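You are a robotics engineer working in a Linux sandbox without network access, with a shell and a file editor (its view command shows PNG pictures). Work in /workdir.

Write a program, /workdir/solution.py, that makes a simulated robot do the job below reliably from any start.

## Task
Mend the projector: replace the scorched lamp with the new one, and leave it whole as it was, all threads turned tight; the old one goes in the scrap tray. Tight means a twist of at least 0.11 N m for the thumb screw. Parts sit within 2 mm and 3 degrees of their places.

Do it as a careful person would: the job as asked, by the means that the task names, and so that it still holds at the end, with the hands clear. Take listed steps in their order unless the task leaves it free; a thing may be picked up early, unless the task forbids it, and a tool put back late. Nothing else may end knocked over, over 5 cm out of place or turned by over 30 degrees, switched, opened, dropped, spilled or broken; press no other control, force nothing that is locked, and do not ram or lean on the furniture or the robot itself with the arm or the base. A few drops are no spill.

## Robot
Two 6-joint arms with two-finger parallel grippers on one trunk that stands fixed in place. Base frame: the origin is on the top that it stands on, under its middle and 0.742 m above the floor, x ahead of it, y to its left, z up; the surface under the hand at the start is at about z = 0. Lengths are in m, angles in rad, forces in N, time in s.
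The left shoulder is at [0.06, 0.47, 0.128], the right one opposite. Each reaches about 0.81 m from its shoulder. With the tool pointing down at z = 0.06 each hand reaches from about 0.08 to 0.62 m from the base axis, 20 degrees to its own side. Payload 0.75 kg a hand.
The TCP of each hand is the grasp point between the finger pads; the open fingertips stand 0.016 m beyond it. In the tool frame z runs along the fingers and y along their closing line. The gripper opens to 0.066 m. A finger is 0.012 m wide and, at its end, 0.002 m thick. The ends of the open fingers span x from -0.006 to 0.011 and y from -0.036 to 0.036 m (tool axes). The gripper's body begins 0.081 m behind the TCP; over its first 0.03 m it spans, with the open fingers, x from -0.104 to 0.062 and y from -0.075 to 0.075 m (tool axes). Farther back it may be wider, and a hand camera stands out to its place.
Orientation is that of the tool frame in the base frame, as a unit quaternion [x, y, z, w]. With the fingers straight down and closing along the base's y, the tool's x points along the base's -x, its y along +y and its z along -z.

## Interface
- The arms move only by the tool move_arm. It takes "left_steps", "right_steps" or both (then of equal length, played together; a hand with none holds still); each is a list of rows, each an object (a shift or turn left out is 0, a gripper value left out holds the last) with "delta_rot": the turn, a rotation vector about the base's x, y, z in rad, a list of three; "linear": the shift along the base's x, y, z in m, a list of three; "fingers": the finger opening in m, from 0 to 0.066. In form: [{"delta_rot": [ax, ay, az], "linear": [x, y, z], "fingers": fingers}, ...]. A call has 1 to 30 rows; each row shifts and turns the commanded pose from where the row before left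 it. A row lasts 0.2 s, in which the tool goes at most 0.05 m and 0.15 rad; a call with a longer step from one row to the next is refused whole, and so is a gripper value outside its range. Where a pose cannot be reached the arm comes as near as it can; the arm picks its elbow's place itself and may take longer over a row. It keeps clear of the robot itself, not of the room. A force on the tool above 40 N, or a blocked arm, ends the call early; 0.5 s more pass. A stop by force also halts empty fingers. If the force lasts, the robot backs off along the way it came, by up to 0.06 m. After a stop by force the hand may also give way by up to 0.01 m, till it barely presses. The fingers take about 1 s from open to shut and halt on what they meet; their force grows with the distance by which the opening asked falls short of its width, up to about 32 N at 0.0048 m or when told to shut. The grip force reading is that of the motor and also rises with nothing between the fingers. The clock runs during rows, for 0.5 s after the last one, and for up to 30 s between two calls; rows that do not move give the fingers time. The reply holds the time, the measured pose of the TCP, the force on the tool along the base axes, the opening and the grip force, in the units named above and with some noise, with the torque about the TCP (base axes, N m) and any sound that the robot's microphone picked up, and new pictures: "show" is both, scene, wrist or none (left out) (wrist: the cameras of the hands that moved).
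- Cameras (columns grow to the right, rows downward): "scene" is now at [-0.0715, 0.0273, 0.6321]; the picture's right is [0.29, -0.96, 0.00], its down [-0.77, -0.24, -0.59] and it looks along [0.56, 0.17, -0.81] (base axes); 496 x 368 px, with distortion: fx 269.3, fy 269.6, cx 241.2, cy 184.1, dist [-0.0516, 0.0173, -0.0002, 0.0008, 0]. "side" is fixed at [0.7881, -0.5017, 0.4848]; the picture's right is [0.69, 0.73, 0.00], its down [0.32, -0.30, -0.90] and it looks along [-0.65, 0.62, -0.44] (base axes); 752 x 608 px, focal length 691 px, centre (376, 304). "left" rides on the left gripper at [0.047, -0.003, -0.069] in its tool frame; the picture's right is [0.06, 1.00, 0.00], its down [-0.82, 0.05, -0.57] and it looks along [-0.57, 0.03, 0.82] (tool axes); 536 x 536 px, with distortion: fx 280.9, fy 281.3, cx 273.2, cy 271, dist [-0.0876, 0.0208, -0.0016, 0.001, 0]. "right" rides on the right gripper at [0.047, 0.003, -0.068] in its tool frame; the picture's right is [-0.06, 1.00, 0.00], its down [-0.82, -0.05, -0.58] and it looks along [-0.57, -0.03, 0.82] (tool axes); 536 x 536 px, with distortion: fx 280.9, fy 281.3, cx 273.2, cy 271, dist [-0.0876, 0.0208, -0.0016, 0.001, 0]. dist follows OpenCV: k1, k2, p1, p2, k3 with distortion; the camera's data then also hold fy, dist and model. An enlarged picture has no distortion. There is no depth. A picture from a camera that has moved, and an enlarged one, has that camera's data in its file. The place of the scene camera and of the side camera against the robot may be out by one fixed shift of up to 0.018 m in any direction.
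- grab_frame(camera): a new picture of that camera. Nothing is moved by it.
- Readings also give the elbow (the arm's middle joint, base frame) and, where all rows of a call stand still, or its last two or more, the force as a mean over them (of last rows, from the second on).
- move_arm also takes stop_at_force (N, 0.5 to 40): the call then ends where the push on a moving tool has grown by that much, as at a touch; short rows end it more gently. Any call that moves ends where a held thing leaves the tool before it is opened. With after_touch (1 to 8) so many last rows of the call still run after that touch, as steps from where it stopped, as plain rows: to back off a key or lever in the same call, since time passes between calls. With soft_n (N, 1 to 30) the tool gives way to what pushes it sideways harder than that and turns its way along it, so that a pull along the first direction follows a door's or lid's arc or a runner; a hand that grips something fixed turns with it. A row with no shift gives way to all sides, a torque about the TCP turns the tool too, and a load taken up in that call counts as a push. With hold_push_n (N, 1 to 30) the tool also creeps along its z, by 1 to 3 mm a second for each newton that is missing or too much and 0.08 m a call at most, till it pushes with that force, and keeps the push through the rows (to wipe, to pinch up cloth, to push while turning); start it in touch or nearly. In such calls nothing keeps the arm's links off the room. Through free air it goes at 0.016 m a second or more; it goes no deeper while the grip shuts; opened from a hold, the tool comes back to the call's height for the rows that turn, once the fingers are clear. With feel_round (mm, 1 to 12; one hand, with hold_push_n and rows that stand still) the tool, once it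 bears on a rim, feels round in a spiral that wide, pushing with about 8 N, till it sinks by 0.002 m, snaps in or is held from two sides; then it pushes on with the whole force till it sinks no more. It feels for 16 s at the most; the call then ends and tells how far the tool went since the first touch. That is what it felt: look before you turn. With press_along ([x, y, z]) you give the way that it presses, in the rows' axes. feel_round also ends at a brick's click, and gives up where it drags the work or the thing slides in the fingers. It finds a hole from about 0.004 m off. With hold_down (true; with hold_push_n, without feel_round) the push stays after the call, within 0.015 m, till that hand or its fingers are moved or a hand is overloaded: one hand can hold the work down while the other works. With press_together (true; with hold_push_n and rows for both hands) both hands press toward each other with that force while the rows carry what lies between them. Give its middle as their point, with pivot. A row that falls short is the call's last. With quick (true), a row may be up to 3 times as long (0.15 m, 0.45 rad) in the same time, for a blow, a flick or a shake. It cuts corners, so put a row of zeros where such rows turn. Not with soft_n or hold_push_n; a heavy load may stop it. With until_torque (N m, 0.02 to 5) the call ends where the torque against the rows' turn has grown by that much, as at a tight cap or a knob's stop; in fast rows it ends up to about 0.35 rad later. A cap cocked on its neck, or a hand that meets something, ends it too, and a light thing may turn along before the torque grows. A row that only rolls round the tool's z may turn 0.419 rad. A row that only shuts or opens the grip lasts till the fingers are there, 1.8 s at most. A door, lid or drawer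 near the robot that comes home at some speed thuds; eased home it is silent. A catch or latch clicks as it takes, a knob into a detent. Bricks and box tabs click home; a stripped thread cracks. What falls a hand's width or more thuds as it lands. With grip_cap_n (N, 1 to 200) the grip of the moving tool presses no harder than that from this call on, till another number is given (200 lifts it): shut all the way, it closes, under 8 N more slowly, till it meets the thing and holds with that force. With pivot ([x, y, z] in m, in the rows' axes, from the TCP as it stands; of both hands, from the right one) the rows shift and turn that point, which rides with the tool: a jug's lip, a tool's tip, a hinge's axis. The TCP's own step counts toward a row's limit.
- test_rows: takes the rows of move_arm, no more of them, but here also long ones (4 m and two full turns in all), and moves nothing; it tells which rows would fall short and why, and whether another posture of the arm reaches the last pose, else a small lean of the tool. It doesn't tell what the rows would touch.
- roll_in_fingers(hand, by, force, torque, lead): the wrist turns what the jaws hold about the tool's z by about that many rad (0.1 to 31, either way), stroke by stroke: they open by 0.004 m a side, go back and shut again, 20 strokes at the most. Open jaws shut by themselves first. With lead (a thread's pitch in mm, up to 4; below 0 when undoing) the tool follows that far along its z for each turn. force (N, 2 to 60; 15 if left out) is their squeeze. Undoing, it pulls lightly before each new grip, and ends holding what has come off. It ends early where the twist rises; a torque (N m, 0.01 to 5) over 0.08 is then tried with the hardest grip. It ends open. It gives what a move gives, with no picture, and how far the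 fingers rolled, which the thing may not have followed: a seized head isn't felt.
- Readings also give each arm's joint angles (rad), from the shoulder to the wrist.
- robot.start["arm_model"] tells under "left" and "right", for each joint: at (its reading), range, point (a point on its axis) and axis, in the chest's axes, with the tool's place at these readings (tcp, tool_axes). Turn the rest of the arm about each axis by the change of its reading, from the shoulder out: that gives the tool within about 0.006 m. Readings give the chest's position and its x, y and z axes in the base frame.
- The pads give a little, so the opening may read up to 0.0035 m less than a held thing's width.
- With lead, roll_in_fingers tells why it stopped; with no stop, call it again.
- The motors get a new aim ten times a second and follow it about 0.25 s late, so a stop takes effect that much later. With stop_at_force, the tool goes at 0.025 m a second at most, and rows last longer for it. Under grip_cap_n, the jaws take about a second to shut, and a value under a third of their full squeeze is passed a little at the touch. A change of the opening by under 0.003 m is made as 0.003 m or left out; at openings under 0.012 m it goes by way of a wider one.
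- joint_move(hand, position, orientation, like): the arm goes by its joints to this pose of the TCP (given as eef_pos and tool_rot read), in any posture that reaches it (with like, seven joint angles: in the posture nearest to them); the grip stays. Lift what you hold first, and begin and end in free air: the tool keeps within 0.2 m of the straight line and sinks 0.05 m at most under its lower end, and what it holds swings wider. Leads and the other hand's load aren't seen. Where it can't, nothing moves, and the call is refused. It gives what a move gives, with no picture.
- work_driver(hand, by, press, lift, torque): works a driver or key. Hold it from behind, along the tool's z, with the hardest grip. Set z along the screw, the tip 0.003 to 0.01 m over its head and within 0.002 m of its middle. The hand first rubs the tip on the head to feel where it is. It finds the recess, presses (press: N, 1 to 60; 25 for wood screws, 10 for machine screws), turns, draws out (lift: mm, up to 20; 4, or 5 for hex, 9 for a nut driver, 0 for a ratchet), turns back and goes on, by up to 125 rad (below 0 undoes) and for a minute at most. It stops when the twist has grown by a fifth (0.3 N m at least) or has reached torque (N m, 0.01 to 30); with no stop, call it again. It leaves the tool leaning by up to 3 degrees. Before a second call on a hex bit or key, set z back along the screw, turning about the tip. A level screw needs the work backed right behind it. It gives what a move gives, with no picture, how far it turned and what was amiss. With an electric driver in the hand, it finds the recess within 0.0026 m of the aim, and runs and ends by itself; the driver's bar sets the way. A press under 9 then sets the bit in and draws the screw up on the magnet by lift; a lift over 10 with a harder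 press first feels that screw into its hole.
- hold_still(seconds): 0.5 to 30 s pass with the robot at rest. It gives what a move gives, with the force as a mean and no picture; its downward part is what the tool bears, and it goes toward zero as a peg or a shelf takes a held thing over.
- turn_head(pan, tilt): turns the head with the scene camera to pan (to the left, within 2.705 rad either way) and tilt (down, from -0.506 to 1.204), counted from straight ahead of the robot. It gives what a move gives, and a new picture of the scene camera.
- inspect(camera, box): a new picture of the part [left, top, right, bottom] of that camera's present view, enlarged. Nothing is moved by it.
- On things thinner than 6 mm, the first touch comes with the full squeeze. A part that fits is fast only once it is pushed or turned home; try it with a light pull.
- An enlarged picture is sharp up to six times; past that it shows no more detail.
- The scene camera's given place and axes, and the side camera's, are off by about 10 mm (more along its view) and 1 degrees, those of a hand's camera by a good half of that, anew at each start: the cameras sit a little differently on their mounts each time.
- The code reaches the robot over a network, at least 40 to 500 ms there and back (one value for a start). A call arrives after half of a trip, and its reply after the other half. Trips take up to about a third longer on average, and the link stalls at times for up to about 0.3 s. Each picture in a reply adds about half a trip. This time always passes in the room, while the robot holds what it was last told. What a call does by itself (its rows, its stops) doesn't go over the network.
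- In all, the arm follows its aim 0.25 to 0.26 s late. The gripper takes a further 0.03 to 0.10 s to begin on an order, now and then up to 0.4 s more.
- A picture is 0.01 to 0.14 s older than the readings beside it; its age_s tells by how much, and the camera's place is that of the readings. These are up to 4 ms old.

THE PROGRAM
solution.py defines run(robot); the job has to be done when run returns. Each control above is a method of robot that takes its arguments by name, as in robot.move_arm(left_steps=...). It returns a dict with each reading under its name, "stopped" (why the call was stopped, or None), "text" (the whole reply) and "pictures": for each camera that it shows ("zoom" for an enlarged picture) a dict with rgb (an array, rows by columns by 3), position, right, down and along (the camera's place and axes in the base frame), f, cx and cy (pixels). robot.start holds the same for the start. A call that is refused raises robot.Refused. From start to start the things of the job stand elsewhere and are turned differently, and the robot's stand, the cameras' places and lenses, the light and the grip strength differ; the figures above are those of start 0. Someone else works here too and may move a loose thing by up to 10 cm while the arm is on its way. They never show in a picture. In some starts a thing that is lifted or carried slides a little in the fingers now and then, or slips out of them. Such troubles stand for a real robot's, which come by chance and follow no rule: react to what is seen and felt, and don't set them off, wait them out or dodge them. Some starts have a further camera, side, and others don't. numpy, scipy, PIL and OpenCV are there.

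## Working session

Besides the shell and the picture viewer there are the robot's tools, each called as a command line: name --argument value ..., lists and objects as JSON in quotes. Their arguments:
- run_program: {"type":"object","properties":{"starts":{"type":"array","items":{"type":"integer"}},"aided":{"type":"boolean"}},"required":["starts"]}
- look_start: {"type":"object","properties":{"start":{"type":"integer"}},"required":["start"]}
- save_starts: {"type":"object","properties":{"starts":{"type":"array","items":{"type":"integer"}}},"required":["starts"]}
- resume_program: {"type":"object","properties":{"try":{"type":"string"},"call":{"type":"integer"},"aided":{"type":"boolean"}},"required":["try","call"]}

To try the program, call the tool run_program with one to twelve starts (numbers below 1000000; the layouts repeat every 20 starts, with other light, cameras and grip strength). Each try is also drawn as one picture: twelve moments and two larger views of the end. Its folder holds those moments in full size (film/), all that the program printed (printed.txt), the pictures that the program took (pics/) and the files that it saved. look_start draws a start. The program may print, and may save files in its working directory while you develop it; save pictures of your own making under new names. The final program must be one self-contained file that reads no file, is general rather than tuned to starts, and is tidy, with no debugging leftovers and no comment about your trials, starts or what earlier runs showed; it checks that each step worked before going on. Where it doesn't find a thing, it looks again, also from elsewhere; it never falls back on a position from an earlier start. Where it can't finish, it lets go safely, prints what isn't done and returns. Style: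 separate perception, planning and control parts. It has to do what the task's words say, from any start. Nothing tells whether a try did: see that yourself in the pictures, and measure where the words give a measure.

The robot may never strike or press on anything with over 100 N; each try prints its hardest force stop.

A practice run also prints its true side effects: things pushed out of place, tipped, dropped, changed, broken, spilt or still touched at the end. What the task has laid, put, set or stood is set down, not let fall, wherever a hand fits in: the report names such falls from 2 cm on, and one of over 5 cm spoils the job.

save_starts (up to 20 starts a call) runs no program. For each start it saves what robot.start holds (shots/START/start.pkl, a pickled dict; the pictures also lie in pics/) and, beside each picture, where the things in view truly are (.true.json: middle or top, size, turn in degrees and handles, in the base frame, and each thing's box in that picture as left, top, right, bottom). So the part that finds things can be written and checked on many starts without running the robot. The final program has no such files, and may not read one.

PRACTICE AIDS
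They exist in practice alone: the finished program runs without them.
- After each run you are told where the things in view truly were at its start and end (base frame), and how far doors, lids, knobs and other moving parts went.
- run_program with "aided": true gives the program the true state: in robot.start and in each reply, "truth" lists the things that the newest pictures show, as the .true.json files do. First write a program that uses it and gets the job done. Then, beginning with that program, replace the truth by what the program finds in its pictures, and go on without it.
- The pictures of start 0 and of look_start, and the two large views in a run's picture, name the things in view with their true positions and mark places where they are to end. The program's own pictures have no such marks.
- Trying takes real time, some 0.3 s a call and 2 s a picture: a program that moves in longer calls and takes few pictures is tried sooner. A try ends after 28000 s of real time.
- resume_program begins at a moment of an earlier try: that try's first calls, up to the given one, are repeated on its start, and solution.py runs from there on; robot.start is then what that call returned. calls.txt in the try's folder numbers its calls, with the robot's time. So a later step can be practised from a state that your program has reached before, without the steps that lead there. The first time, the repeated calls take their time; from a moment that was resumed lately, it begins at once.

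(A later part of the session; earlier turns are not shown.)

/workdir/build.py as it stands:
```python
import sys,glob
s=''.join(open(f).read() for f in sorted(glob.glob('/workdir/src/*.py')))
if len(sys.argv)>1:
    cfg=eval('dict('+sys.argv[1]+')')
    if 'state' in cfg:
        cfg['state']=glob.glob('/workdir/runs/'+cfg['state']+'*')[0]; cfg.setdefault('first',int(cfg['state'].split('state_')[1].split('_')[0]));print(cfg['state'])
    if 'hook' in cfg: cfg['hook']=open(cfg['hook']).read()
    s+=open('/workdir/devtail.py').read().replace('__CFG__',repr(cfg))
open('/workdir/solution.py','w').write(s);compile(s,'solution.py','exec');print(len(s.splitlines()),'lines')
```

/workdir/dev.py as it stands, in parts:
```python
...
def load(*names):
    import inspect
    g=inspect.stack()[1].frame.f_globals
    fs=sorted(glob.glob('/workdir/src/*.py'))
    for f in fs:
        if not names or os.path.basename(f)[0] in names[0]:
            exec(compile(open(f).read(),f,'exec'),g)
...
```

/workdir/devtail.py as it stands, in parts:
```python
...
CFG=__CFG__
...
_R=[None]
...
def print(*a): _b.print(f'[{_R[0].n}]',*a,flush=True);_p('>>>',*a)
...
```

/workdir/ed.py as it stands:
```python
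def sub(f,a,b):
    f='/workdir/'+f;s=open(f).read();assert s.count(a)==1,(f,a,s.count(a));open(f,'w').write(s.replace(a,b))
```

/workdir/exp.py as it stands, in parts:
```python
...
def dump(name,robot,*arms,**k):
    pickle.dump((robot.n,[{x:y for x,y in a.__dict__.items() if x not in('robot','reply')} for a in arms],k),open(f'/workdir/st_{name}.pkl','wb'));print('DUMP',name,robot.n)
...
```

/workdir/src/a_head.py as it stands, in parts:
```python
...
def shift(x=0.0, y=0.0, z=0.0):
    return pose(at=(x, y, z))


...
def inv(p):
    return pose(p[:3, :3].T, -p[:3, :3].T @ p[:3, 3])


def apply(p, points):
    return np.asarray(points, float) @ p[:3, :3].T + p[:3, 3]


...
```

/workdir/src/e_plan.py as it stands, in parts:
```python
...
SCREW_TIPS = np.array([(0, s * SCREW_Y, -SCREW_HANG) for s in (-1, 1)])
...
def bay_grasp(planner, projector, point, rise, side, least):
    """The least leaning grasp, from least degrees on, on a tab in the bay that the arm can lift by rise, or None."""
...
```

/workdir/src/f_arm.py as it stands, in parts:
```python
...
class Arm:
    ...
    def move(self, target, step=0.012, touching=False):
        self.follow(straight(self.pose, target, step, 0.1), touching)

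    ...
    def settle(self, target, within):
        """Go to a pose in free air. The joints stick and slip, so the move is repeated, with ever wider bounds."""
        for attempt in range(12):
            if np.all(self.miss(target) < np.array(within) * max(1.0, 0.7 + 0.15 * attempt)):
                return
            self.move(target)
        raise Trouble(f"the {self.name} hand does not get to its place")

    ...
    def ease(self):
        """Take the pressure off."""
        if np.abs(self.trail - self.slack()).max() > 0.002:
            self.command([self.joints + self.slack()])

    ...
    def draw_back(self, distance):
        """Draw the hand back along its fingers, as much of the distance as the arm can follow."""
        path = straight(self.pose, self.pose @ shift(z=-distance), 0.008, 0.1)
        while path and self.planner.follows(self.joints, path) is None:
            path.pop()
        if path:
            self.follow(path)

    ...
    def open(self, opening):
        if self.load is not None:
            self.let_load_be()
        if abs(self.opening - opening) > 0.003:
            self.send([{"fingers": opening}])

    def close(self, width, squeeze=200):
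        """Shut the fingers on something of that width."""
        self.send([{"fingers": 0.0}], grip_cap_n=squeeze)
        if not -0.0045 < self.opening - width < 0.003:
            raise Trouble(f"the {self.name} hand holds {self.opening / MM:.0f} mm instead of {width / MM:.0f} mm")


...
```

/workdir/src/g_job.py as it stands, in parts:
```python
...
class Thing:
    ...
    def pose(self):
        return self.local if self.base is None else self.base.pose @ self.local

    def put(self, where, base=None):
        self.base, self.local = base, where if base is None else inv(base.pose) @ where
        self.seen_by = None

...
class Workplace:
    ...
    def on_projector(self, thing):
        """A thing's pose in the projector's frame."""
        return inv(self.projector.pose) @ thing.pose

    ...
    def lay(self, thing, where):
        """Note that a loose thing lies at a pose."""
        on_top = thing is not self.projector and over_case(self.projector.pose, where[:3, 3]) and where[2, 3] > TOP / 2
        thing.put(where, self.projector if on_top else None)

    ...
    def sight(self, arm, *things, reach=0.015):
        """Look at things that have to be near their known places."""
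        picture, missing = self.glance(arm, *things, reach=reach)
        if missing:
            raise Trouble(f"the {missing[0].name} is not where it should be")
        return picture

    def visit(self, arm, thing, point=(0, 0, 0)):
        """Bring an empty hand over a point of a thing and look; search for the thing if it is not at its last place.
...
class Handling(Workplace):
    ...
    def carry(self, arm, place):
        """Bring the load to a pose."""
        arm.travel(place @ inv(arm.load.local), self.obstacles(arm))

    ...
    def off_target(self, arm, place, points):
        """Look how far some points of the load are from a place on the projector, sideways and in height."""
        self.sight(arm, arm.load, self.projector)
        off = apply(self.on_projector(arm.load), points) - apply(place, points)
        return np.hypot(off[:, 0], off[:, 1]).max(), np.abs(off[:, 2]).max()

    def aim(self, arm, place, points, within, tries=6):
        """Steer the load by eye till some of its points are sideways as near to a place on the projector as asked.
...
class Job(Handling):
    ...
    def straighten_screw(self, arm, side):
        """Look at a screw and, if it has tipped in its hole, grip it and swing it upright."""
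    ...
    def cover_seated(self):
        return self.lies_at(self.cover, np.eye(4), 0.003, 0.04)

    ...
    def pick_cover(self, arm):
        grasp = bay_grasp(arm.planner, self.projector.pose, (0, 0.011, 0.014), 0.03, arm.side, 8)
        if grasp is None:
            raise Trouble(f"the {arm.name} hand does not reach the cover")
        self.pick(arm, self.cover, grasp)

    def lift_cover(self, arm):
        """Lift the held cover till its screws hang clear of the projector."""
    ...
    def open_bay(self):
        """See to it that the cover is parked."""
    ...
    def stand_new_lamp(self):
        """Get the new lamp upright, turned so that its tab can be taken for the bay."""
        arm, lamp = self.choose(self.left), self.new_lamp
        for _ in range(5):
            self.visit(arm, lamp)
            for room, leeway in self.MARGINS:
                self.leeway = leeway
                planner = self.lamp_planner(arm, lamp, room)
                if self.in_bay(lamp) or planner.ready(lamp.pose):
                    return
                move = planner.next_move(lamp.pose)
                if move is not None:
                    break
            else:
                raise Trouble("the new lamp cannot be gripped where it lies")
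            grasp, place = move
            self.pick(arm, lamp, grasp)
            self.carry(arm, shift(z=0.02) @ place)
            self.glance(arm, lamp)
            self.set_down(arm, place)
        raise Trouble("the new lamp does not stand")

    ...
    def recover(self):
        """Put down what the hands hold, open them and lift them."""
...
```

```bash
cd /workdir; cat h_drop2.py; cat x_eject.py | head -30; for d in runs/*; do if grep -q "tips.tolist\|h_drop" $d/solution.py 2>/dev/null; then echo $d; fi; done
```

```text
def experiment(job):
    arm,cover,P=job.left,job.cover,job.projector
    def truth():
        return [(t['name'][-5:],t.get('centre'),t.get('tilt')) for t in _R[0].last.get('truth',[]) if t['name'] in('lamp cover','thumb screw')]
    job.visit(arm,cover)
    for i in range(16):
        job.pick_cover(arm);job.lift_cover(arm)
        if i==0: job.carry(arm,shift(z=.022)@P.pose)
        n=_R[0].n
        job.meet_inserts(arm)
        tips=(apply(job.on_projector(cover),SCREW_TIPS)*1e3-[[0,-56,0],[0,56,0]]).round(1)
        n=_R[0].n-n
        job.release(arm);job.lay(cover,P.pose)
        pic=job.visit(arm,cover);t=truth()
        out=[]
        for side in job.screws:
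            s=job.spot_screw(arm,pic,side);out.append((round(np.degrees(angle_between(s.local[:3,2],Z))),round(apply(s.local,SCREW_NECK*Z)[2]*1e3,1)))
        print(i,n,tips.tolist(),'off',np.hypot(*tips[:,:2].T).round(1),'->',job.cover_seated(),_f6(gap(np.eye(4),cover.local)),out,[(x[1][2],x[2]) for x in t])
        if any(o[0]>14 for o in out):
            try:
                for side in job.screws: pic=job.straighten_screw(arm,side,pic)
                print('   straightened')
            except Trouble as e: print('   ',e);break
    raise SystemExit
if k==7: experiment(job)
import numpy as np, cv2
V=__V__
def run(robot):
    def look(tag):
        r=robot.grab_frame(camera='left')
        print(tag,[(t['name'][-5:],t.get('centre'),t.get('tilt'),t.get('yaw')) for t in r['truth'] if t['name'] in('lamp cover','thumb screw')])
    def go(x,y,z,**k):
        r=robot.move_arm(left_steps=[{'linear':[x*1e-3,y*1e-3,z*1e-3]},{}],**k);print('  ',r['left_eef_pos'],r['left_wrist_force'],r['left_grip_width'],r.get('heard'));look('')
    look('a')
    exec(V)
runs/039_start33
runs/041_start33
runs/042_start33
```

```bash
cd /workdir && python3 - <<'E'
import cv2,numpy as np
ims=[cv2.imread(f'runs/061_start147/pics/{n}_left.png') for n in (395,397,402)]
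cv2.imwrite('v/m.png',np.hstack([(255*(i/255.)**.7).astype('u1') for i in ims]))
E
grep -h " met " runs/04[37]_*/dev.txt runs/05[2378]_*/dev.txt runs/061_*/dev.txt | awk '{$1="";$2="";$3="";$4="";print}' | tr -d '[],' | awk '{printf "%s %s %s|%s %s %s   ",$1,$2,$3,$4,$5,$6; if(NR%4==0)print ""}'
```

```text
0.0 -0.9 -1.3|0.4 -0.9 -1.4   -0.3 -0.7 1.0|0.3 -0.7 0.5   -0.9 0.0 -2.1|-1.3 0.0 -1.4   0.0 -1.2 -0.3|0.1 -1.2 -0.8   
-0.9 0.3 -1.8|-0.3 0.3 -1.6   0.4 1.1 -0.4|0.6 1.1 -0.1   1.0 -0.3 1.3|0.3 -0.3 1.1   0.3 -1.1 0.3|0.5 -1.1 0.3   
0.2 0.6 -0.1|0.4 0.6 0.5   -1.1 -0.5 -0.7|-0.7 -0.5 -1.3   -0.3 0.7 -0.0|0.4 0.7 0.2   1.4 0.6 -1.4|1.0 0.6 -0.5   
-0.8 0.2 -0.2|-0.2 0.2 0.1   -0.4 -0.3 -1.3|-0.5 -0.3 -1.3   -0.4 0.1 0.3|0.3 0.1 0.5   -0.1 -0.2 0.6|0.9 -0.2 0.6   
0.9 -0.0 -1.1|1.6 -0.0 -0.9   0.7 0.3 0.0|0.8 0.3 -0.4   -0.7 -0.3 1.3|-0.4 -0.3 1.0   -0.3 0.4 -1.8|0.0 0.4 -1.9   
-0.2 0.4 0.3|-0.4 0.4 0.3   -1.2 0.9 -1.3|0.4 0.8 -0.4   -0.2 0.3 -0.3|-0.1 0.3 0.2   0.2 0.2 -0.5|0.8 0.2 -0.4   
-0.7 -0.5 1.0|-0.6 -0.5 0.9   -0.7 0.1 -0.2|-0.4 0.1 0.2   0.7 0.4 -0.4|0.5 0.4 -0.2   1.0 -0.9 0.1|0.5 -0.9 -0.8   
-0.9 -0.3 -1.3|-0.4 -0.3 -1.6   -0.2 0.2 -0.4|-0.3 0.2 -0.9   0.7 0.8 -0.3|0.8 0.8 0.2   -0.0 0.1 1.1|-0.1 0.1 0.7   
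1.0 1.6 -1.0|0.5 1.6 -0.6   0.5 0.4 -1.1|0.3 0.4 -0.9   0.1 0.5 0.1|0.2 0.5 0.0   -0.6 0.9 0.5|0.2 0.9 0.6   
-0.1 0.3 -0.3|-0.6 0.3 -0.4   -0.1 -0.3 -0.0|0.9 -0.3 0.0   1.4 0.5 0.7|1.5 0.5 0.6   -0.1 0.7 -2.7|-0.3 0.7 -2.7   
0.6 -0.8 0.8|0.2 -0.8 0.2   0.8 -0.8 0.9|1.0 -0.8 0.4   -1.2 0.8 -2.4|-1.8 0.8 -2.4   0.5 0.7 0.2|0.2 0.7 0.3   
0.0 0.8 -1.9|-0.1 0.8 -2.2   0.7 0.6 0.1|0.0 0.6 0.3   0.8 0.8 -2.4|0.6 0.8 -1.7   -0.3 -0.1 -1.8|-0.0 -0.1 -1.2   
-0.3 -1.5 0.5|-0.6 -1.5 0.3   1.1 0.8 -0.2|1.3 0.8 -0.2   0.0 1.4 -1.6|0.8 1.4 -1.2   0.7 1.1 -1.2|0.8 1.1 -0.9   
0.6 -0.2 0.5|0.4 -0.2 1.0   0.7 0.7 -2.3|0.6 0.7 -2.1   0.2 1.1 -0.7|0.0 1.1 -0.2   0.7 -0.5 0.3|-0.0 -0.5 -0.1   
-0.5 -0.9 0.8|-0.4 -0.9 0.8   0.2 -0.6 0.7|0.5 -0.6 0.2   0.8 0.0 -0.4|1.4 0.0 -0.8   -0.6 0.3 -0.3|-0.4 0.3 0.2   
-0.8 -0.8 -1.1|-0.6 -0.8 -1.2   -0.9 -0.7 -0.2|-0.5 -0.7 -0.0   -0.6 -1.1 -0.5|0.5 -1.1 -0.6   0.1 -0.5 0.7|0.4 -0.5 0.1   
-0.7 -0.4 -0.5|-0.5 -0.4 -0.6   0.3 -0.2 0.7|0.7 -0.2 0.5   1.1 0.3 -0.3|0.5 0.3 0.2   1.0 1.0 -1.6|0.4 1.0 -1.7   
-1.1 -0.9 -0.2|0.1 -0.9 -0.4   -0.1 1.2 -0.3|-0.0 1.2 0.1   1.1 0.5 -1.0|0.6 0.5 -0.4   0.8 0.2 -0.3|0.4 0.2 -0.3   
1.1 -0.4 -2.1|1.2 -0.4 -1.7   -0.7 0.5 -2.2|0.4 0.5 -2.3   -0.6 0.4 -0.2|-0.2 0.4 -0.0   0.1 0.8 -1.6|0.3 0.8 -1.6   
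1.1 -1.0 0.7|1.0 -1.0 0.3   0.1 -0.1 -0.3|-0.1 -0.1 -0.1   -0.5 0.8 -1.4|-0.2 0.8 -1.1   
```

View /workdir/v/m.png

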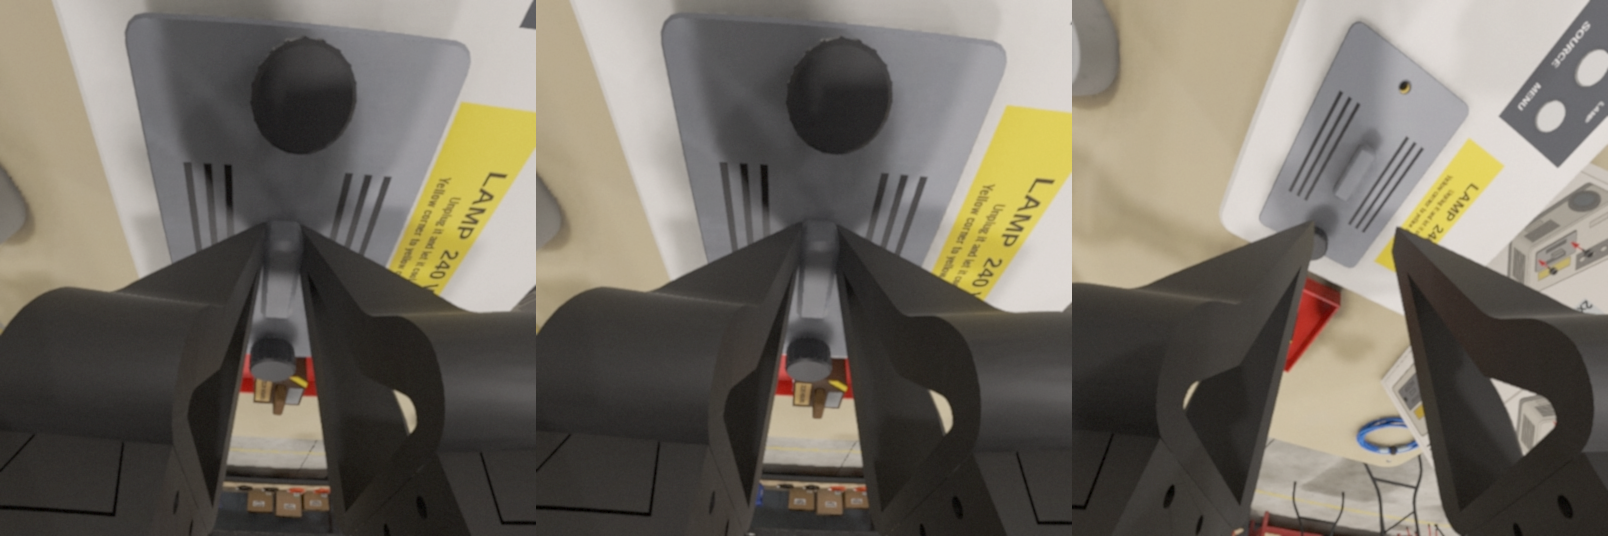

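```bash
cd /workdir && for d in runs/03[0-9]_* runs/04[0-2]_*; do if grep -q "^V=" $d/solution.py; then echo "== $d"; grep "^V=" $d/solution.py | cut -c1-200; cat $d/printed.txt | cut -c1-190 | head -12; fi; done; cat runs/039_start33/printed.txt | cut -c1-210 | head -24
```

```text
== runs/035_start33
V='for k in range(5): go(0,0,-1.5)'
a [('cover', [0.222, -0.051, 0.122], 0, -90.0), ('screw', [0.221, 0.004, 0.119], 0, -39.0), ('screw', [0.221, -0.108, 0.119], 0, 1.0)]
   [0.2257, -0.0366, 0.1343] [1.0, -2.8, 2.6] 0.011 None
 [('cover', [0.222, -0.051, 0.121], 0, -90.0), ('screw', [0.221, 0.004, 0.119], 0, -39.0), ('screw', [0.221, -0.108, 0.119], 0, 1.0)]
   [0.2254, -0.0361, 0.1323] [0.5, 0.4, 2.0] 0.011 None
 [('cover', [0.222, -0.051, 0.119], 0, -90.0), ('screw', [0.221, 0.004, 0.117], 0, -39.0), ('screw', [0.221, -0.108, 0.117], 0, 1.0)]
   [0.2258, -0.0367, 0.1315] [0.8, -2.6, 2.5] 0.011 None
 [('cover', [0.222, -0.051, 0.119], 0, -90.0), ('screw', [0.221, 0.004, 0.117], 0, -39.0), ('screw', [0.221, -0.108, 0.117], 0, 1.0)]
   [0.2259, -0.0366, 0.1305] [-1.0, -1.7, 3.0] 0.011 None
 [('cover', [0.222, -0.052, 0.118], 0, -90.0), ('screw', [0.221, 0.004, 0.117], 0, -39.0), ('screw', [0.221, -0.108, 0.117], 0, 1.0)]
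   [0.2255, -0.0371, 0.1294] [1.3, -0.1, 2.0] 0.011 None
 [('cover', [0.222, -0.052, 0.116], 0, -90.0), ('screw', [0.221, 0.004, 0.117], 0, -39.0), ('screw', [0.221, -0.108, 0.117], 0, 1.0)]
== runs/036_start33
V='\ngo(0,0,-4)\nfor k in range(6): go(0,0,-1.5)'
a [('cover', [0.221, -0.052, 0.124], 0, -90.0), ('screw', [0.22, 0.004, 0.121], 0, -39.0), ('screw', [0.22, -0.108, 0.12], 0, 1.0)]
   [0.2251, -0.038, 0.1353] [0.5, -0.8, 1.5] 0.011 None
 [('cover', [0.221, -0.053, 0.122], 0, -90.0), ('screw', [0.221, 0.003, 0.12], 0, -39.0), ('screw', [0.221, -0.108, 0.119], 0, 2.0)]
   [0.2245, -0.0394, 0.1343] [1.6, -5.1, 4.9] 0.011 None
 [('cover', [0.221, -0.05, 0.119], 1, -90.0), ('screw', [0.22, 0.007, 0.119], 5, -65.0), ('screw', [0.221, -0.108, 0.117], 0, 1.0)]
   [0.2246, -0.0394, 0.1336] [1.9, -3.7, 5.9] 0.011 None
 [('cover', [0.221, -0.05, 0.118], 1, -90.0), ('screw', [0.221, 0.006, 0.12], 7, -65.0), ('screw', [0.221, -0.108, 0.117], 0, 1.0)]
   [0.2247, -0.04, 0.1329] [0.9, 1.0, 4.7] 0.011 None
 [('cover', [0.221, -0.05, 0.118], 1, -90.0), ('screw', [0.221, 0.006, 0.12], 8, -65.0), ('screw', [0.221, -0.108, 0.117], 0, 1.0)]
   [0.2246, -0.0401, 0.1322] [1.2, -4.6, 7.6] 0.011 None
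 [('cover', [0.221, -0.05, 0.117], 1, -90.0), ('screw', [0.221, 0.006, 0.12], 8, -65.0), ('screw', [0.221, -0.108, 0.117], 0, 1.0)]
   [0.2248, -0.0417, 0.1322] [2.2, -4.6, 7.0] 0.011 None
== runs/037_start33
V='\ngo(0,-1.5,0)\ngo(0,-1.5,0)\nfor k in range(5): go(0,0,-1.5)'
a [('cover', [0.222, -0.051, 0.122], 0, -90.0), ('screw', [0.221, 0.004, 0.119], 0, -39.0), ('screw', [0.221, -0.108, 0.119], 0, 1.0)]
   [0.2257, -0.0363, 0.1345] [-2.2, 6.5, -0.8] 0.011 None
 [('cover', [0.222, -0.051, 0.122], 0, -90.0), ('screw', [0.221, 0.004, 0.119], 0, -39.0), ('screw', [0.221, -0.108, 0.119], 0, 2.0)]
   [0.2259, -0.0375, 0.1329] [-3.2, 11.7, -4.6] 0.011 None
 [('cover', [0.222, -0.052, 0.12], 0, -90.0), ('screw', [0.221, 0.004, 0.117], 0, -38.0), ('screw', [0.221, -0.108, 0.117], 0, 2.0)]
   [0.2256, -0.0378, 0.1329] [0.1, 0.7, -0.2] 0.011 None
 [('cover', [0.222, -0.053, 0.12], 0, -90.0), ('screw', [0.221, 0.004, 0.117], 0, -38.0), ('screw', [0.221, -0.108, 0.117], 0, 2.0)]
   [0.2253, -0.0383, 0.1329] [0.0, 1.6, 2.5] 0.011 None
 [('cover', [0.221, -0.053, 0.12], 0, -90.0), ('screw', [0.221, 0.004, 0.117], 0, -38.0), ('screw', [0.221, -0.108, 0.117], 0, 2.0)]
   [0.2255, -0.0385, 0.1324] [-1.8, 7.2, 2.6] 0.011 None
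 [('cover', [0.221, -0.053, 0.119], 0, -90.0), ('screw', [0.221, 0.004, 0.117], 0, -38.0), ('screw', [0.221, -0.108, 0.117], 0, 2.0)]
   [0.2253, -0.0382, 0.1307] [-0.1, 1.1, 7.5] 0.011 None
== runs/038_start33
V="\nr=robot.move_arm(left_steps=[{'fingers':0.028}]);print(r.get('heard'))\nlook('open')"
a [('cover', [0.221, -0.052, 0.124], 0, -90.0), ('screw', [0.22, 0.004, 0.121], 0, -39.0), ('screw', [0.22, -0.108, 0.12], 0, 1.0)]
None
open [('cover', [0.221, -0.052, 0.115], 0, -90.0), ('screw', [0.221, 0.004, 0.117], 0, -38.0), ('screw', [0.221, -0.108, 0.117], 0, 1.0)]
== runs/040_start33
V="\nr=robot.move_arm(left_steps=[{'fingers':0.0},{},{}],grip_cap_n=2);print(r['left_grasp_force'],r['left_grip_width'],r['stopped'])\nlook('light')\ngo(0,0,-4)\nfor k in range(6): go(0,0,-1.5)"
a [('cover', [0.221, -0.052, 0.124], 0, -90.0), ('screw', [0.22, 0.004, 0.121], 0, -39.0), ('screw', [0.22, -0.108, 0.12], 0, 1.0)]
4.0 0.0118 None
light [('cover', [0.22, -0.051, 0.124], 1, -90.0), ('screw', [0.22, 0.004, 0.121], 1, -39.0), ('screw', [0.22, -0.108, 0.12], 1, 1.0)]
   [0.225, -0.0388, 0.1362] [0.0, -0.8, 2.1] 0.0118 None
 [('cover', [0.221, -0.054, 0.123], 0, -90.0), ('screw', [0.221, 0.003, 0.121], 0, -39.0), ('screw', [0.221, -0.109, 0.121], 0, 0.0)]
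   [0.225, -0.0388, 0.1353] [1.1, -0.3, 2.2] 0.0118 None
 [('cover', [0.221, -0.054, 0.122], 0, -90.0), ('screw', [0.221, 0.003, 0.12], 0, -39.0), ('screw', [0.221, -0.109, 0.12], 0, 0.0)]
   [0.2251, -0.0389, 0.1321] [1.3, -0.7, 3.4] 0.0118 None
 [('cover', [0.221, -0.053, 0.119], 1, -90.0), ('screw', [0.221, 0.004, 0.117], 0, -35.0), ('screw', [0.221, -0.108, 0.117], 0, -1.0)]
   [0.225, -0.0385, 0.1306] [1.7, -1.4, 2.9] 0.0118 None
 [('cover', [0.221, -0.053, 0.118], 0, -90.0), ('screw', [0.221, 0.004, 0.117], 0, -35.0), ('screw', [0.221, -0.108, 0.117], 0, -1.0)]
   [0.225, -0.0386, 0.1306] [-0.2, 3.7, 3.1] 0.0118 None
[376] 0 [[0.7, 0.6, 0.8], [-0.2, 0.6, 1.0]] off [0.9 0.6] -> True [ 0.2 0.4 -1.2][-0.2 -0.8 0.2] [(1, np.float64(24.1)), (1, np.float64(25.6))] [(0.115, 0), (0.117, 0), (0.117, 0)]
[396] 1 [[0.1, -0.7, -1.9], [0.1, -0.7, -1.1]] off [0.7 0.7] -> True [ 0.1 0.3 -1.2][-0.2 -0.9 0.2] [(1, np.float64(24.4)), (0, np.float64(25.7))] [(0.115, 0), (0.117, 0), (0.117, 0)]
[419] 2 [[0.8, -0.4, 3.6], [0.8, -0.4, 3.6]] off [0.9 0.9] -> True [-0.  0.5 -1.2][-0.2 -0.9 -0.1] [(1, np.float64(24.4)), (0, np.float64(25.8))] [(0.115, 0), (0.117, 0), (0.117, 0)]
[438] 3 [[-0.4, -0.7, 1.0], [0.7, -0.7, 0.7]] off [0.8 1. ] -> True [ 0.  0.2 -1.2][-0.2 -0.8 0.6] [(0, np.float64(25.3)), (1, np.float64(25.3))] [(0.115, 0), (0.117, 0), (0.117, 0)]
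[458] 4 [[-0.6, 0.0, 6.3], [0.1, -0.0, 6.0]] off [0.6 0.1] -> True [-0.  0.2 -1.3][-0.2 -0.8 -0.4] [(0, np.float64(25.2)), (1, np.float64(25.6))] [(0.115, 0), (0.117, 0), (0.117, 0)]
[478] 5 [[0.3, -0.6, 0.8], [-0.6, -0.6, 1.5]] off [0.7 0.8] -> True [ 0.3 0. -1.3][-0.2 -0.9 0.1] [(1, np.float64(23.7)), (0, np.float64(25.3))] [(0.115, 0), (0.117, 0), (0.117, 0)]
[498] 6 [[0.0, 0.6, 3.3], [0.7, 0.6, 2.6]] off [0.6 0.9] -> True [ 0.2 0.5 -1.3][-0.2 -0.9 -0.1] [(1, np.float64(24.5)), (0, np.float64(25.8))] [(0.115, 0), (0.117, 0), (0.117, 0)]
[518] 7 [[-0.5, 2.1, 3.9], [-1.2, 2.1, 3.7]] off [2.2 2.4] -> True [ 0.8 -0.6 -1.4][-0.2 -0.9 0.2] [(1, np.float64(24.9)), (0, np.float64(24.7))] [(0.115, 0), (0.117, 0), (0.117, 0)]
[538] 8 [[1.1, -0.4, 2.6], [1.0, -0.4, 2.7]] off [1.2 1.1] -> True [ 0.4 -0.3 -1.3][-0.2 -0.9 -0.5] [(1, np.float64(23.4)), (1, np.float64(25.2))] [(0.115, 0), (0.117, 0), (0.117, 0)]
[555] 9 [[-0.2, -1.0, 1.4], [-0.4, -1.0, 1.7]] off [1.  1.1] -> True [ 0.5 0.6 -1.3][-0.2 -0.8 0.5] [(1, np.float64(24.2)), (1, np.float64(25.6))] [(0.115, 0), (0.117, 0), (0.117, 0)]
[574] 10 [[1.8, 0.6, 1.6], [2.0, 0.6, 1.3]] off [1.9 2.1] -> True [ 0.4 0.5 -1.4][-0.1 -0.9 -0.4] [(1, np.float64(26.4)), (0, np.float64(25.8))] [(0.115, 0), (0.117, 0), (0.117, 0)]
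[591] 11 [[1.1, 0.4, 0.9], [0.9, 0.4, 1.0]] off [1.2 1. ] -> True [ 0.2 0.3 -1.4][-0.2 -0.9 0.1] [(1, np.float64(26.6)), (1, np.float64(24.6))] [(0.115, 0), (0.117, 0), (0.117, 0)]
[611] 12 [[0.4, 1.4, 3.6], [-0.3, 1.4, 3.1]] off [1.5 1.4] -> True [ 0.5 -0.1 -1.4][-0.2 -0.9 0.6] [(1, np.float64(26.4)), (0, np.float64(25.1))] [(0.115, 0), (0.117, 0), (0.117, 0)]
[631] 13 [[-1.2, -0.6, 0.2], [-0.8, -0.6, 1.3]] off [1.3 1. ] -> True [ 0.7 -0.6 -1.4][-0.2 -0.9 -0.4] [(1, np.float64(25.3)), (0, np.float64(25.2))] [(0.115, 0), (0.117, 0), (0.117, 0)]
[649] 14 [[0.8, -0.1, 0.7], [0.5, -0.1, 0.8]] off [0.8 0.5] -> True [ 0.5 -0.5 -1.5][-0.2 -0.9 -0.3] [(1, np.float64(24.1)), (1, np.float64(24.1))] [(0.115, 0), (0.117, 0), (0.117, 0)]
[665] 15 [[-0.0, 0.6, -0.0], [0.7, 0.6, 0.6]] off [0.6 0.9] -> True [ 0.5 0.3 -1.5][-0.2 -1. -0.4] [(1, np.float64(25.2)), (0, np.float64(26.0))] [(0.115, 0), (0.117, 0), (0.117, 0)]
[682] 16 [[0.9, -0.0, 0.2], [0.7, -0.0, 0.3]] off [0.9 0.7] -> True [ 0.8 -0.2 -1.5][-0.2 -1.  0.2] [(1, np.float64(26.4)), (0, np.float64(25.3))] [(0.115, 0), (0.117, 0), (0.117, 0)]
[701] 17 [[-1.1, 1.4, 2.0], [-0.3, 1.4, 1.8]] off [1.8 1.4] -> True [ 0.7 0.4 -1.5][-0.2 -0.9 0.6] [(1, np.float64(26.4)), (1, np.float64(25.6))] [(0.115, 0), (0.117, 0), (0.117, 0)]
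[719] 18 [[-1.4, -0.4, 0.1], [-1.9, -0.4, 0.4]] off [1.5 1.9] -> True [ 0.1 -0.6 -1.5][-0.2 -1.  0.2] [(1, np.float64(25.4)), (0, np.float64(25.2))] [(0.115, 0), (0.117, 0), (0.117, 0)]
[736] 19 [[1.2, -0.1, -0.3], [1.2, -0.1, 0.0]] off [1.2 1.2] -> True [ 0.1 -0.2 -1.5][-0.2 -0.9 -0. ] [(0, np.float64(25.5)), (0, np.float64(25.5))] [(0.115, 0), (0.117, 0), (0.117, 0)]
[752] 20 [[0.1, -0.4, 1.3], [0.1, -0.4, 1.5]] off [0.4 0.4] -> True [ 0.7 -0.4 -1.5][-0.2 -0.9 -0.2] [(0, np.float64(25.4)), (0, np.float64(25.3))] [(0.115, 0), (0.117, 0), (0.117, 0)]
[768] 21 [[1.3, -1.5, 0.2], [1.4, -1.5, 0.5]] off [2.  2.1] -> True [ 1. -0.3 -1.5][-0.2 -1. -0.2] [(1, np.float64(24.5)), (0, np.float64(25.3))] [(0.115, 0), (0.117, 0), (0.117, 0)]
[768] END t 1226 cpu 25
```

```bash
cd /workdir && cat xv.py; python3 xv.py "
r=robot.move_arm(left_steps=[{'fingers':0.028}]);print(r.get('heard'))
look('open')"
```

```text
import sys
open('/workdir/solution.py','w').write(open(sys.argv[1]).read().replace('__V__',repr(sys.argv[2])))Traceback (most recent call last):
  File "/workdir/xv.py", line 2, in <module>
    open('/workdir/solution.py','w').write(open(sys.argv[1]).read().replace('__V__',repr(sys.argv[2])))
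                                           ~~~~^^^^^^^^^^^^^
FileNotFoundError: [Errno 2] No such file or directory: "\nr=robot.move_arm(left_steps=[{'fingers':0.028}]);print(r.get('heard'))\nlook('open')"
```

resume_program --try "061_start147" --call 353 --aided true

```text
start 147: the program crashed; ended at 594 s after 0 calls; force stops 0; side effects: svc cover is still touched; picture: runs/062_start147/film.png
truly, at the start (base frame, m): lamp cover middle [0.271, 0.048, 0.115], turned -90.0 degrees; new lamp middle [0.325, 0.35, 0.03], turned -116.0 degrees; thumb screw middle [0.271, 0.104, 0.113], turned -90.0 degrees; thumb screw middle [0.271, -0.008, 0.113], turned -90.0 degrees; scrap tray top [0.29, -0.21, 0.004], turned -90.0 degrees; white projector middle [0.301, 0.1, 0.054], turned -90.0 degrees; scrap tray middle [0.29, -0.21, 0.014], turned -90.0 degrees; leaflet middle [0.583, -0.039, 0.133], turned -81.0 degrees
truly, at the end (base frame, m): lamp cover middle [0.271, 0.048, 0.124], turned -91.0 degrees; new lamp middle [0.271, 0.048, 0.065], turned -90.0 degrees; thumb screw middle [0.272, 0.104, 0.121], turned 5.0 degrees; thumb screw middle [0.272, -0.008, 0.121], turned -33.0 degrees; scorched lamp middle [0.293, -0.21, 0.043], turned -90.0 degrees; scrap tray top [0.29, -0.21, 0.004], turned -90.0 degrees; white projector middle [0.301, 0.1, 0.054], turned -90.0 degrees; scrap tray middle [0.29, -0.21, 0.014], turned -90.0 degrees; leaflet middle [0.583, -0.039, 0.133], turned -81.0 degrees; coiled network cable middle [0.66, -0.42, 0.01], turned -50.0 degrees
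Traceback (most recent call last):
KeyError: 'run'
```

```bash
cd /workdir && python3 xv.py x_eject.py "
r=robot.move_arm(left_steps=[{'fingers':0.028}]);print(r.get('heard'))
look('open')" && tail -2 solution.py
```

```text
    look('a')
    exec(V)
```

resume_program --try "061_start147" --call 353 --aided true

```text
start 147: the program ran to its end; ended at 596 s after 3 calls; force stops 0; side effects: none; picture: runs/063_start147/film.png
truly, at the start (base frame, m): lamp cover middle [0.271, 0.048, 0.115], turned -90.0 degrees; new lamp middle [0.325, 0.35, 0.03], turned -116.0 degrees; thumb screw middle [0.271, 0.104, 0.113], turned -90.0 degrees; thumb screw middle [0.271, -0.008, 0.113], turned -90.0 degrees; scrap tray top [0.29, -0.21, 0.004], turned -90.0 degrees; white projector middle [0.301, 0.1, 0.054], turned -90.0 degrees; scrap tray middle [0.29, -0.21, 0.014], turned -90.0 degrees; leaflet middle [0.583, -0.039, 0.133], turned -81.0 degrees
truly, at the end (base frame, m): lamp cover middle [0.271, 0.047, 0.115], turned -90.0 degrees; new lamp middle [0.271, 0.048, 0.065], turned -90.0 degrees; thumb screw middle [0.271, 0.104, 0.117], turned 8.0 degrees; thumb screw middle [0.271, -0.008, 0.117], turned -33.0 degrees; scorched lamp middle [0.293, -0.21, 0.043], turned -90.0 degrees; scrap tray top [0.29, -0.21, 0.004], turned -90.0 degrees; white projector middle [0.301, 0.1, 0.054], turned -90.0 degrees; scrap tray middle [0.29, -0.21, 0.014], turned -90.0 degrees; leaflet middle [0.583, -0.039, 0.133], turned -81.0 degrees; coiled network cable middle [0.66, -0.42, 0.01], turned -50.0 degrees
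a [('cover', [0.271, 0.048, 0.124], 1, -91.0), ('screw', [0.272, 0.104, 0.121], 1, 5.0), ('screw', [0.272, -0.008, 0.121], 1, -33.0)]
None
open [('cover', [0.271, 0.047, 0.115], 0, -90.0), ('screw', [0.271, 0.104, 0.117], 0, 8.0), ('screw', [0.271, -0.008, 0.117], 0, -33.0)]
```

```bash
cd /workdir && cat > h_drop3.py <<'E'
def experiment(job):
    import pickle
    arm,cover,P=job.left,job.cover,job.projector
    rng=np.random.default_rng(CFG.get('seed',0))
    def truth():
        T=_R[0].last.get('truth',[])
        return [(t['centre'],t.get('tilt'),t.get('yaw')) for t in [t for t in T if t['name']=='lamp cover']+sorted([t for t in T if t['name']=='thumb screw'],key=lambda t:-t['centre'][1])]
    grasp=bay_grasp(arm.planner,P.pose,(0,0.011,0.014),0.03,arm.side,8)
    fresh=True;bad=0
    for i in range(CFG['n']):
      try:
        if fresh:
            job.visit(arm,cover)
            for side in job.screws: job.straighten_screw(arm,side)
            job.pick_cover(arm);job.lift_cover(arm);job.carry(arm,shift(z=.022)@P.pose);job.sight(arm,cover,P);fresh=False
        else:
            arm.settle(cover.pose@grasp.pose,arm.ROUGH);arm.close(.012);cover.put(cover.pose,arm);arm.load=cover
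            arm.move(shift(z=.016)@arm.pose,.005)
        a=rng.uniform(0,6.28);r=rng.uniform(0,CFG.get('r',1)*1e-3);h=rng.uniform(*CFG['h'])*1e-3
        arm.move(P.pose@shift(r*np.cos(a),r*np.sin(a),h)@inv(cover.local),.003,True)
        job.sight(arm,cover,P);t0=truth()
        tips=(apply(job.on_projector(cover),SCREW_TIPS[::-1])*1e3-[[0,56,0],[0,-56,0]]).round(1)
        arm.open(.028);heard=_R[0].last.get('heard');job.lay(cover,P.pose)
        job.sight(arm,cover);t1=truth()
        pickle.dump((i,_R[0].n,tips,t0,t1,heard),open('drops.pkl','ab'))
        if len(t1)<3 or any(x[1]>3 or abs(x[0][2]-.117)>.0015 for x in t1[1:]) or not job.cover_seated():
            print(i,tips.tolist(),t0,t1,heard);fresh=True;arm.draw_back(.04)
        bad=0
      except Trouble as e:
        print(i,e);bad+=1
        if 'not in the cover' in str(e) or bad>3: break
        job.recover();job.open_bay();fresh=True
    raise SystemExit
if k==7: experiment(job)
E
python3 build.py "halt=0,hook='h_drop3.py',state='061_start147/state_7_',n=120,h=(7,15)"
```

```text
/workdir/runs/061_start147/state_7_323.pkl
2120 lines
```

resume_program --try "061_start147" --call 323 --aided true

```text
start 147: the program ran to its end; ended at 746 s after 138 calls; force stops 0; side effects: none; picture: runs/064_start147/film.png
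truly, at the start (base frame, m): lamp cover middle [0.271, 0.048, 0.115], turned -90.0 degrees; new lamp middle [0.325, 0.35, 0.03], turned -116.0 degrees; thumb screw middle [0.271, 0.104, 0.113], turned -90.0 degrees; thumb screw middle [0.271, -0.008, 0.113], turned -90.0 degrees; scrap tray top [0.29, -0.21, 0.004], turned -90.0 degrees; white projector middle [0.301, 0.1, 0.054], turned -90.0 degrees; scrap tray middle [0.29, -0.21, 0.014], turned -90.0 degrees; leaflet middle [0.583, -0.039, 0.133], turned -81.0 degrees
truly, at the end (base frame, m): lamp cover middle [0.266, 0.051, 0.115], turned -91.0 degrees; new lamp middle [0.265, 0.052, 0.065], turned -92.0 degrees; thumb screw middle [0.299, 0.073, 0.128], turned 84.0 degrees; thumb screw middle [0.263, -0.004, 0.117], turned -66.0 degrees; scorched lamp middle [0.293, -0.21, 0.043], turned -90.0 degrees; scrap tray top [0.29, -0.21, 0.004], turned -90.0 degrees; white projector middle [0.296, 0.103, 0.054], turned -92.0 degrees; leaflet middle [0.583, -0.039, 0.133], turned -81.0 degrees; scrap tray middle [0.29, -0.21, 0.014], turned -90.0 degrees; coiled network cable middle [0.66, -0.42, 0.01], turned -50.0 degrees
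[345] 0 [[2.3, -0.8, -1.7], [1.8, -0.8, -0.7]] [([0.273, 0.047, 0.125], 0, -90.0), ([0.272, 0.104, 0.123], 18, 6.0), ([0.272, -0.008, 0.123], 8, -33.0)] [([0.27, 0.048, 0.115], 0, -90.0), ([0.264, 0.107, 0.12], 36, 10.0), ([0.266, -0.003, 0.12], 32, -31.0)] None
[400] 1 the cover slipped from the fingers
[409] put the cover back: the cover has been moved
[456] 3 [[2.7, -2.1, 1.1], [2.7, -2.1, -2.0]] [([0.268, 0.049, 0.125], 2, -92.0), ([0.27, 0.104, 0.124], 2, -18.0), ([0.265, -0.007, 0.121], 11, -57.0)] [([0.266, 0.051, 0.115], 0, -91.0), ([0.299, 0.073, 0.128], 180, 84.0), ([0.263, -0.004, 0.117], 0, -66.0)] None
[461] 4 the left screw is not in the cover
[461] END t 745 cpu 15
```

```bash
cd /workdir; cat > tdrops.py <<'E'
import pickle,sys,glob,numpy as np
R=[]
for p in sys.argv[1:]:
    f=open(glob.glob('runs/'+p+'*')[0]+'/drops.pkl','rb')
    while True:
        try: R.append(pickle.load(f))
        except EOFError: break
rows=[]
for i,n,tips,t0,t1,heard in R:
    if len(t0)<3: continue
    ok=len(t1)==3 and all(x[1]<3 and abs(x[0][2]-.117)<.0015 for x in t1[1:])
    dy=[abs((b[2]-a[2]+45)%90-45) for a,b in zip(t0[1:],t1[1:])]
    rows.append((round(t0[0][0][2]*1e3-115),tips[:,2].mean()+10,np.hypot(*tips[:,:2].T).max(),ok,max(dy,default=99)))
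A=np.array(rows,float)
for h in np.unique(A[:,0]):
    a=A[A[:,0]==h];print(int(h),len(a),'vis',a[:,1].mean().round(1),'off',a[:,2].mean().round(1),'bad',int((1-a[:,3]).sum()),'yaw',np.sort(a[:,4]).astype(int).tolist())
E
python3 tdrops.py 064
```

```text
10 2 vis 9.2 off 2.9 bad 2 yaw [4, 12]
11 1 vis 10.1 off 2.0 bad 0 yaw [1]
13 1 vis 12.0 off 1.7 bad 0 yaw [3]
16 1 vis 15.4 off 1.3 bad 0 yaw [2]
```

```bash
cd /workdir && python3 - <<'E'
from ed import sub
sub('h_drop3.py','''        arm.move(P.pose@shift(r*np.cos(a),r*np.sin(a),h)@inv(cover.local),.003,True)
        job.sight(arm,cover,P);t0=truth()
''','''        for _ in range(5):
            job.aim(arm,shift(z=max(.014,h)),SCREW_TIPS,.001)
            if h>=.014: break
            arm.move(P.pose@shift(z=h)@inv(cover.local),.002,True)
            if job.off_target(arm,shift(z=h),SCREW_TIPS)[0]<.002: break
            arm.move(shift(z=.008)@arm.pose,.003)
        t0=truth();arm.ease()
''')
E
python3 build.py "halt=0,hook='h_drop3.py',state='061_start147/state_7_',n=100,h=(7,15)"
```

```text
/workdir/runs/061_start147/state_7_323.pkl
2120 lines
```

resume_program --try "061_start147" --call 323 --aided true

```text
start 147: the program ran to its end; ended at 1189 s after 620 calls; force stops 0; side effects: svc screw1 on the floor; picture: runs/065_start147/film.png
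truly, at the start (base frame, m): lamp cover middle [0.271, 0.048, 0.115], turned -90.0 degrees; new lamp middle [0.325, 0.35, 0.03], turned -116.0 degrees; thumb screw middle [0.271, 0.104, 0.113], turned -90.0 degrees; thumb screw middle [0.271, -0.008, 0.113], turned -90.0 degrees; scrap tray top [0.29, -0.21, 0.004], turned -90.0 degrees; white projector middle [0.301, 0.1, 0.054], turned -90.0 degrees; scrap tray middle [0.29, -0.21, 0.014], turned -90.0 degrees; leaflet middle [0.583, -0.039, 0.133], turned -81.0 degrees
truly, at the end (base frame, m): lamp cover middle [0.237, 0.074, 0.115], turned -102.0 degrees; new lamp middle [0.237, 0.073, 0.065], turned -101.0 degrees; thumb screw middle [0.248, 0.128, 0.117], turned 8.0 degrees; thumb screw middle [-0.671, -0.068, -0.726], turned 146.0 degrees; scorched lamp middle [0.293, -0.21, 0.043], turned -90.0 degrees; scrap tray top [0.29, -0.21, 0.004], turned -90.0 degrees; white projector middle [0.277, 0.119, 0.054], turned -101.0 degrees; scrap tray middle [0.29, -0.21, 0.014], turned -90.0 degrees; leaflet middle [0.583, -0.039, 0.133], turned -81.0 degrees; coiled network cable middle [0.66, -0.42, 0.01], turned -50.0 degrees
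[527] 12 [[0.8, -0.5, 4.8], [0.7, -0.5, 4.8]] [([0.262, 0.054, 0.131], 0, -93.0), ([0.266, 0.11, 0.128], 0, 2.0), ([0.259, -0.002, 0.128], 0, -33.0)] [([0.261, 0.055, 0.115], 0, -94.0), ([0.264, 0.11, 0.117], 0, 3.0), ([0.253, 0.001, 0.117], 25, -38.0)] None
[656] 20 [[1.4, -0.2, -2.7], [0.3, -0.2, -3.0]] [([0.255, 0.059, 0.123], 0, -96.0), ([0.26, 0.115, 0.12], 0, 3.0), ([0.247, 0.004, 0.122], 20, -38.0)] [([0.254, 0.059, 0.115], 0, -95.0), ([0.26, 0.115, 0.117], 0, 3.0), ([0.243, 0.004, 0.119], 31, -41.0)] None
[936] 40 [[0.7, -0.0, 5.5], [0.4, -0.0, 6.1]] [([0.238, 0.073, 0.132], 1, -102.0), ([0.25, 0.127, 0.129], 1, 1.0), ([0.228, 0.017, 0.129], 1, -40.0)] [([0.237, 0.074, 0.115], 0, -102.0), ([0.248, 0.128, 0.117], 0, 8.0), ([-0.14, 0.022, -0.047], 87, 16.0)] thud
[943] 41 the right screw is not in the cover
[943] END t 1189 cpu 39
```

```bash
cd /workdir; python3 tdrops.py 065
```

```text
8 4 vis 7.2 off 1.5 bad 1 yaw [0, 1, 3, 3]
9 2 vis 7.4 off 0.6 bad 0 yaw [0, 1]
10 6 vis 9.5 off 1.0 bad 0 yaw [1, 1, 2, 2, 4, 5]
11 3 vis 9.8 off 0.8 bad 0 yaw [1, 2, 3]
12 4 vis 11.3 off 0.6 bad 0 yaw [0, 0, 1, 1]
13 6 vis 12.1 off 1.0 bad 0 yaw [2, 2, 3, 3, 4, 11]
14 6 vis 13.4 off 1.1 bad 0 yaw [0, 1, 2, 2, 3, 5]
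15 3 vis 14.4 off 1.0 bad 0 yaw [1, 1, 1]
16 5 vis 15.0 off 1.0 bad 1 yaw [1, 1, 5, 5, 5]
17 2 vis 16.0 off 0.9 bad 1 yaw [1, 34]
```

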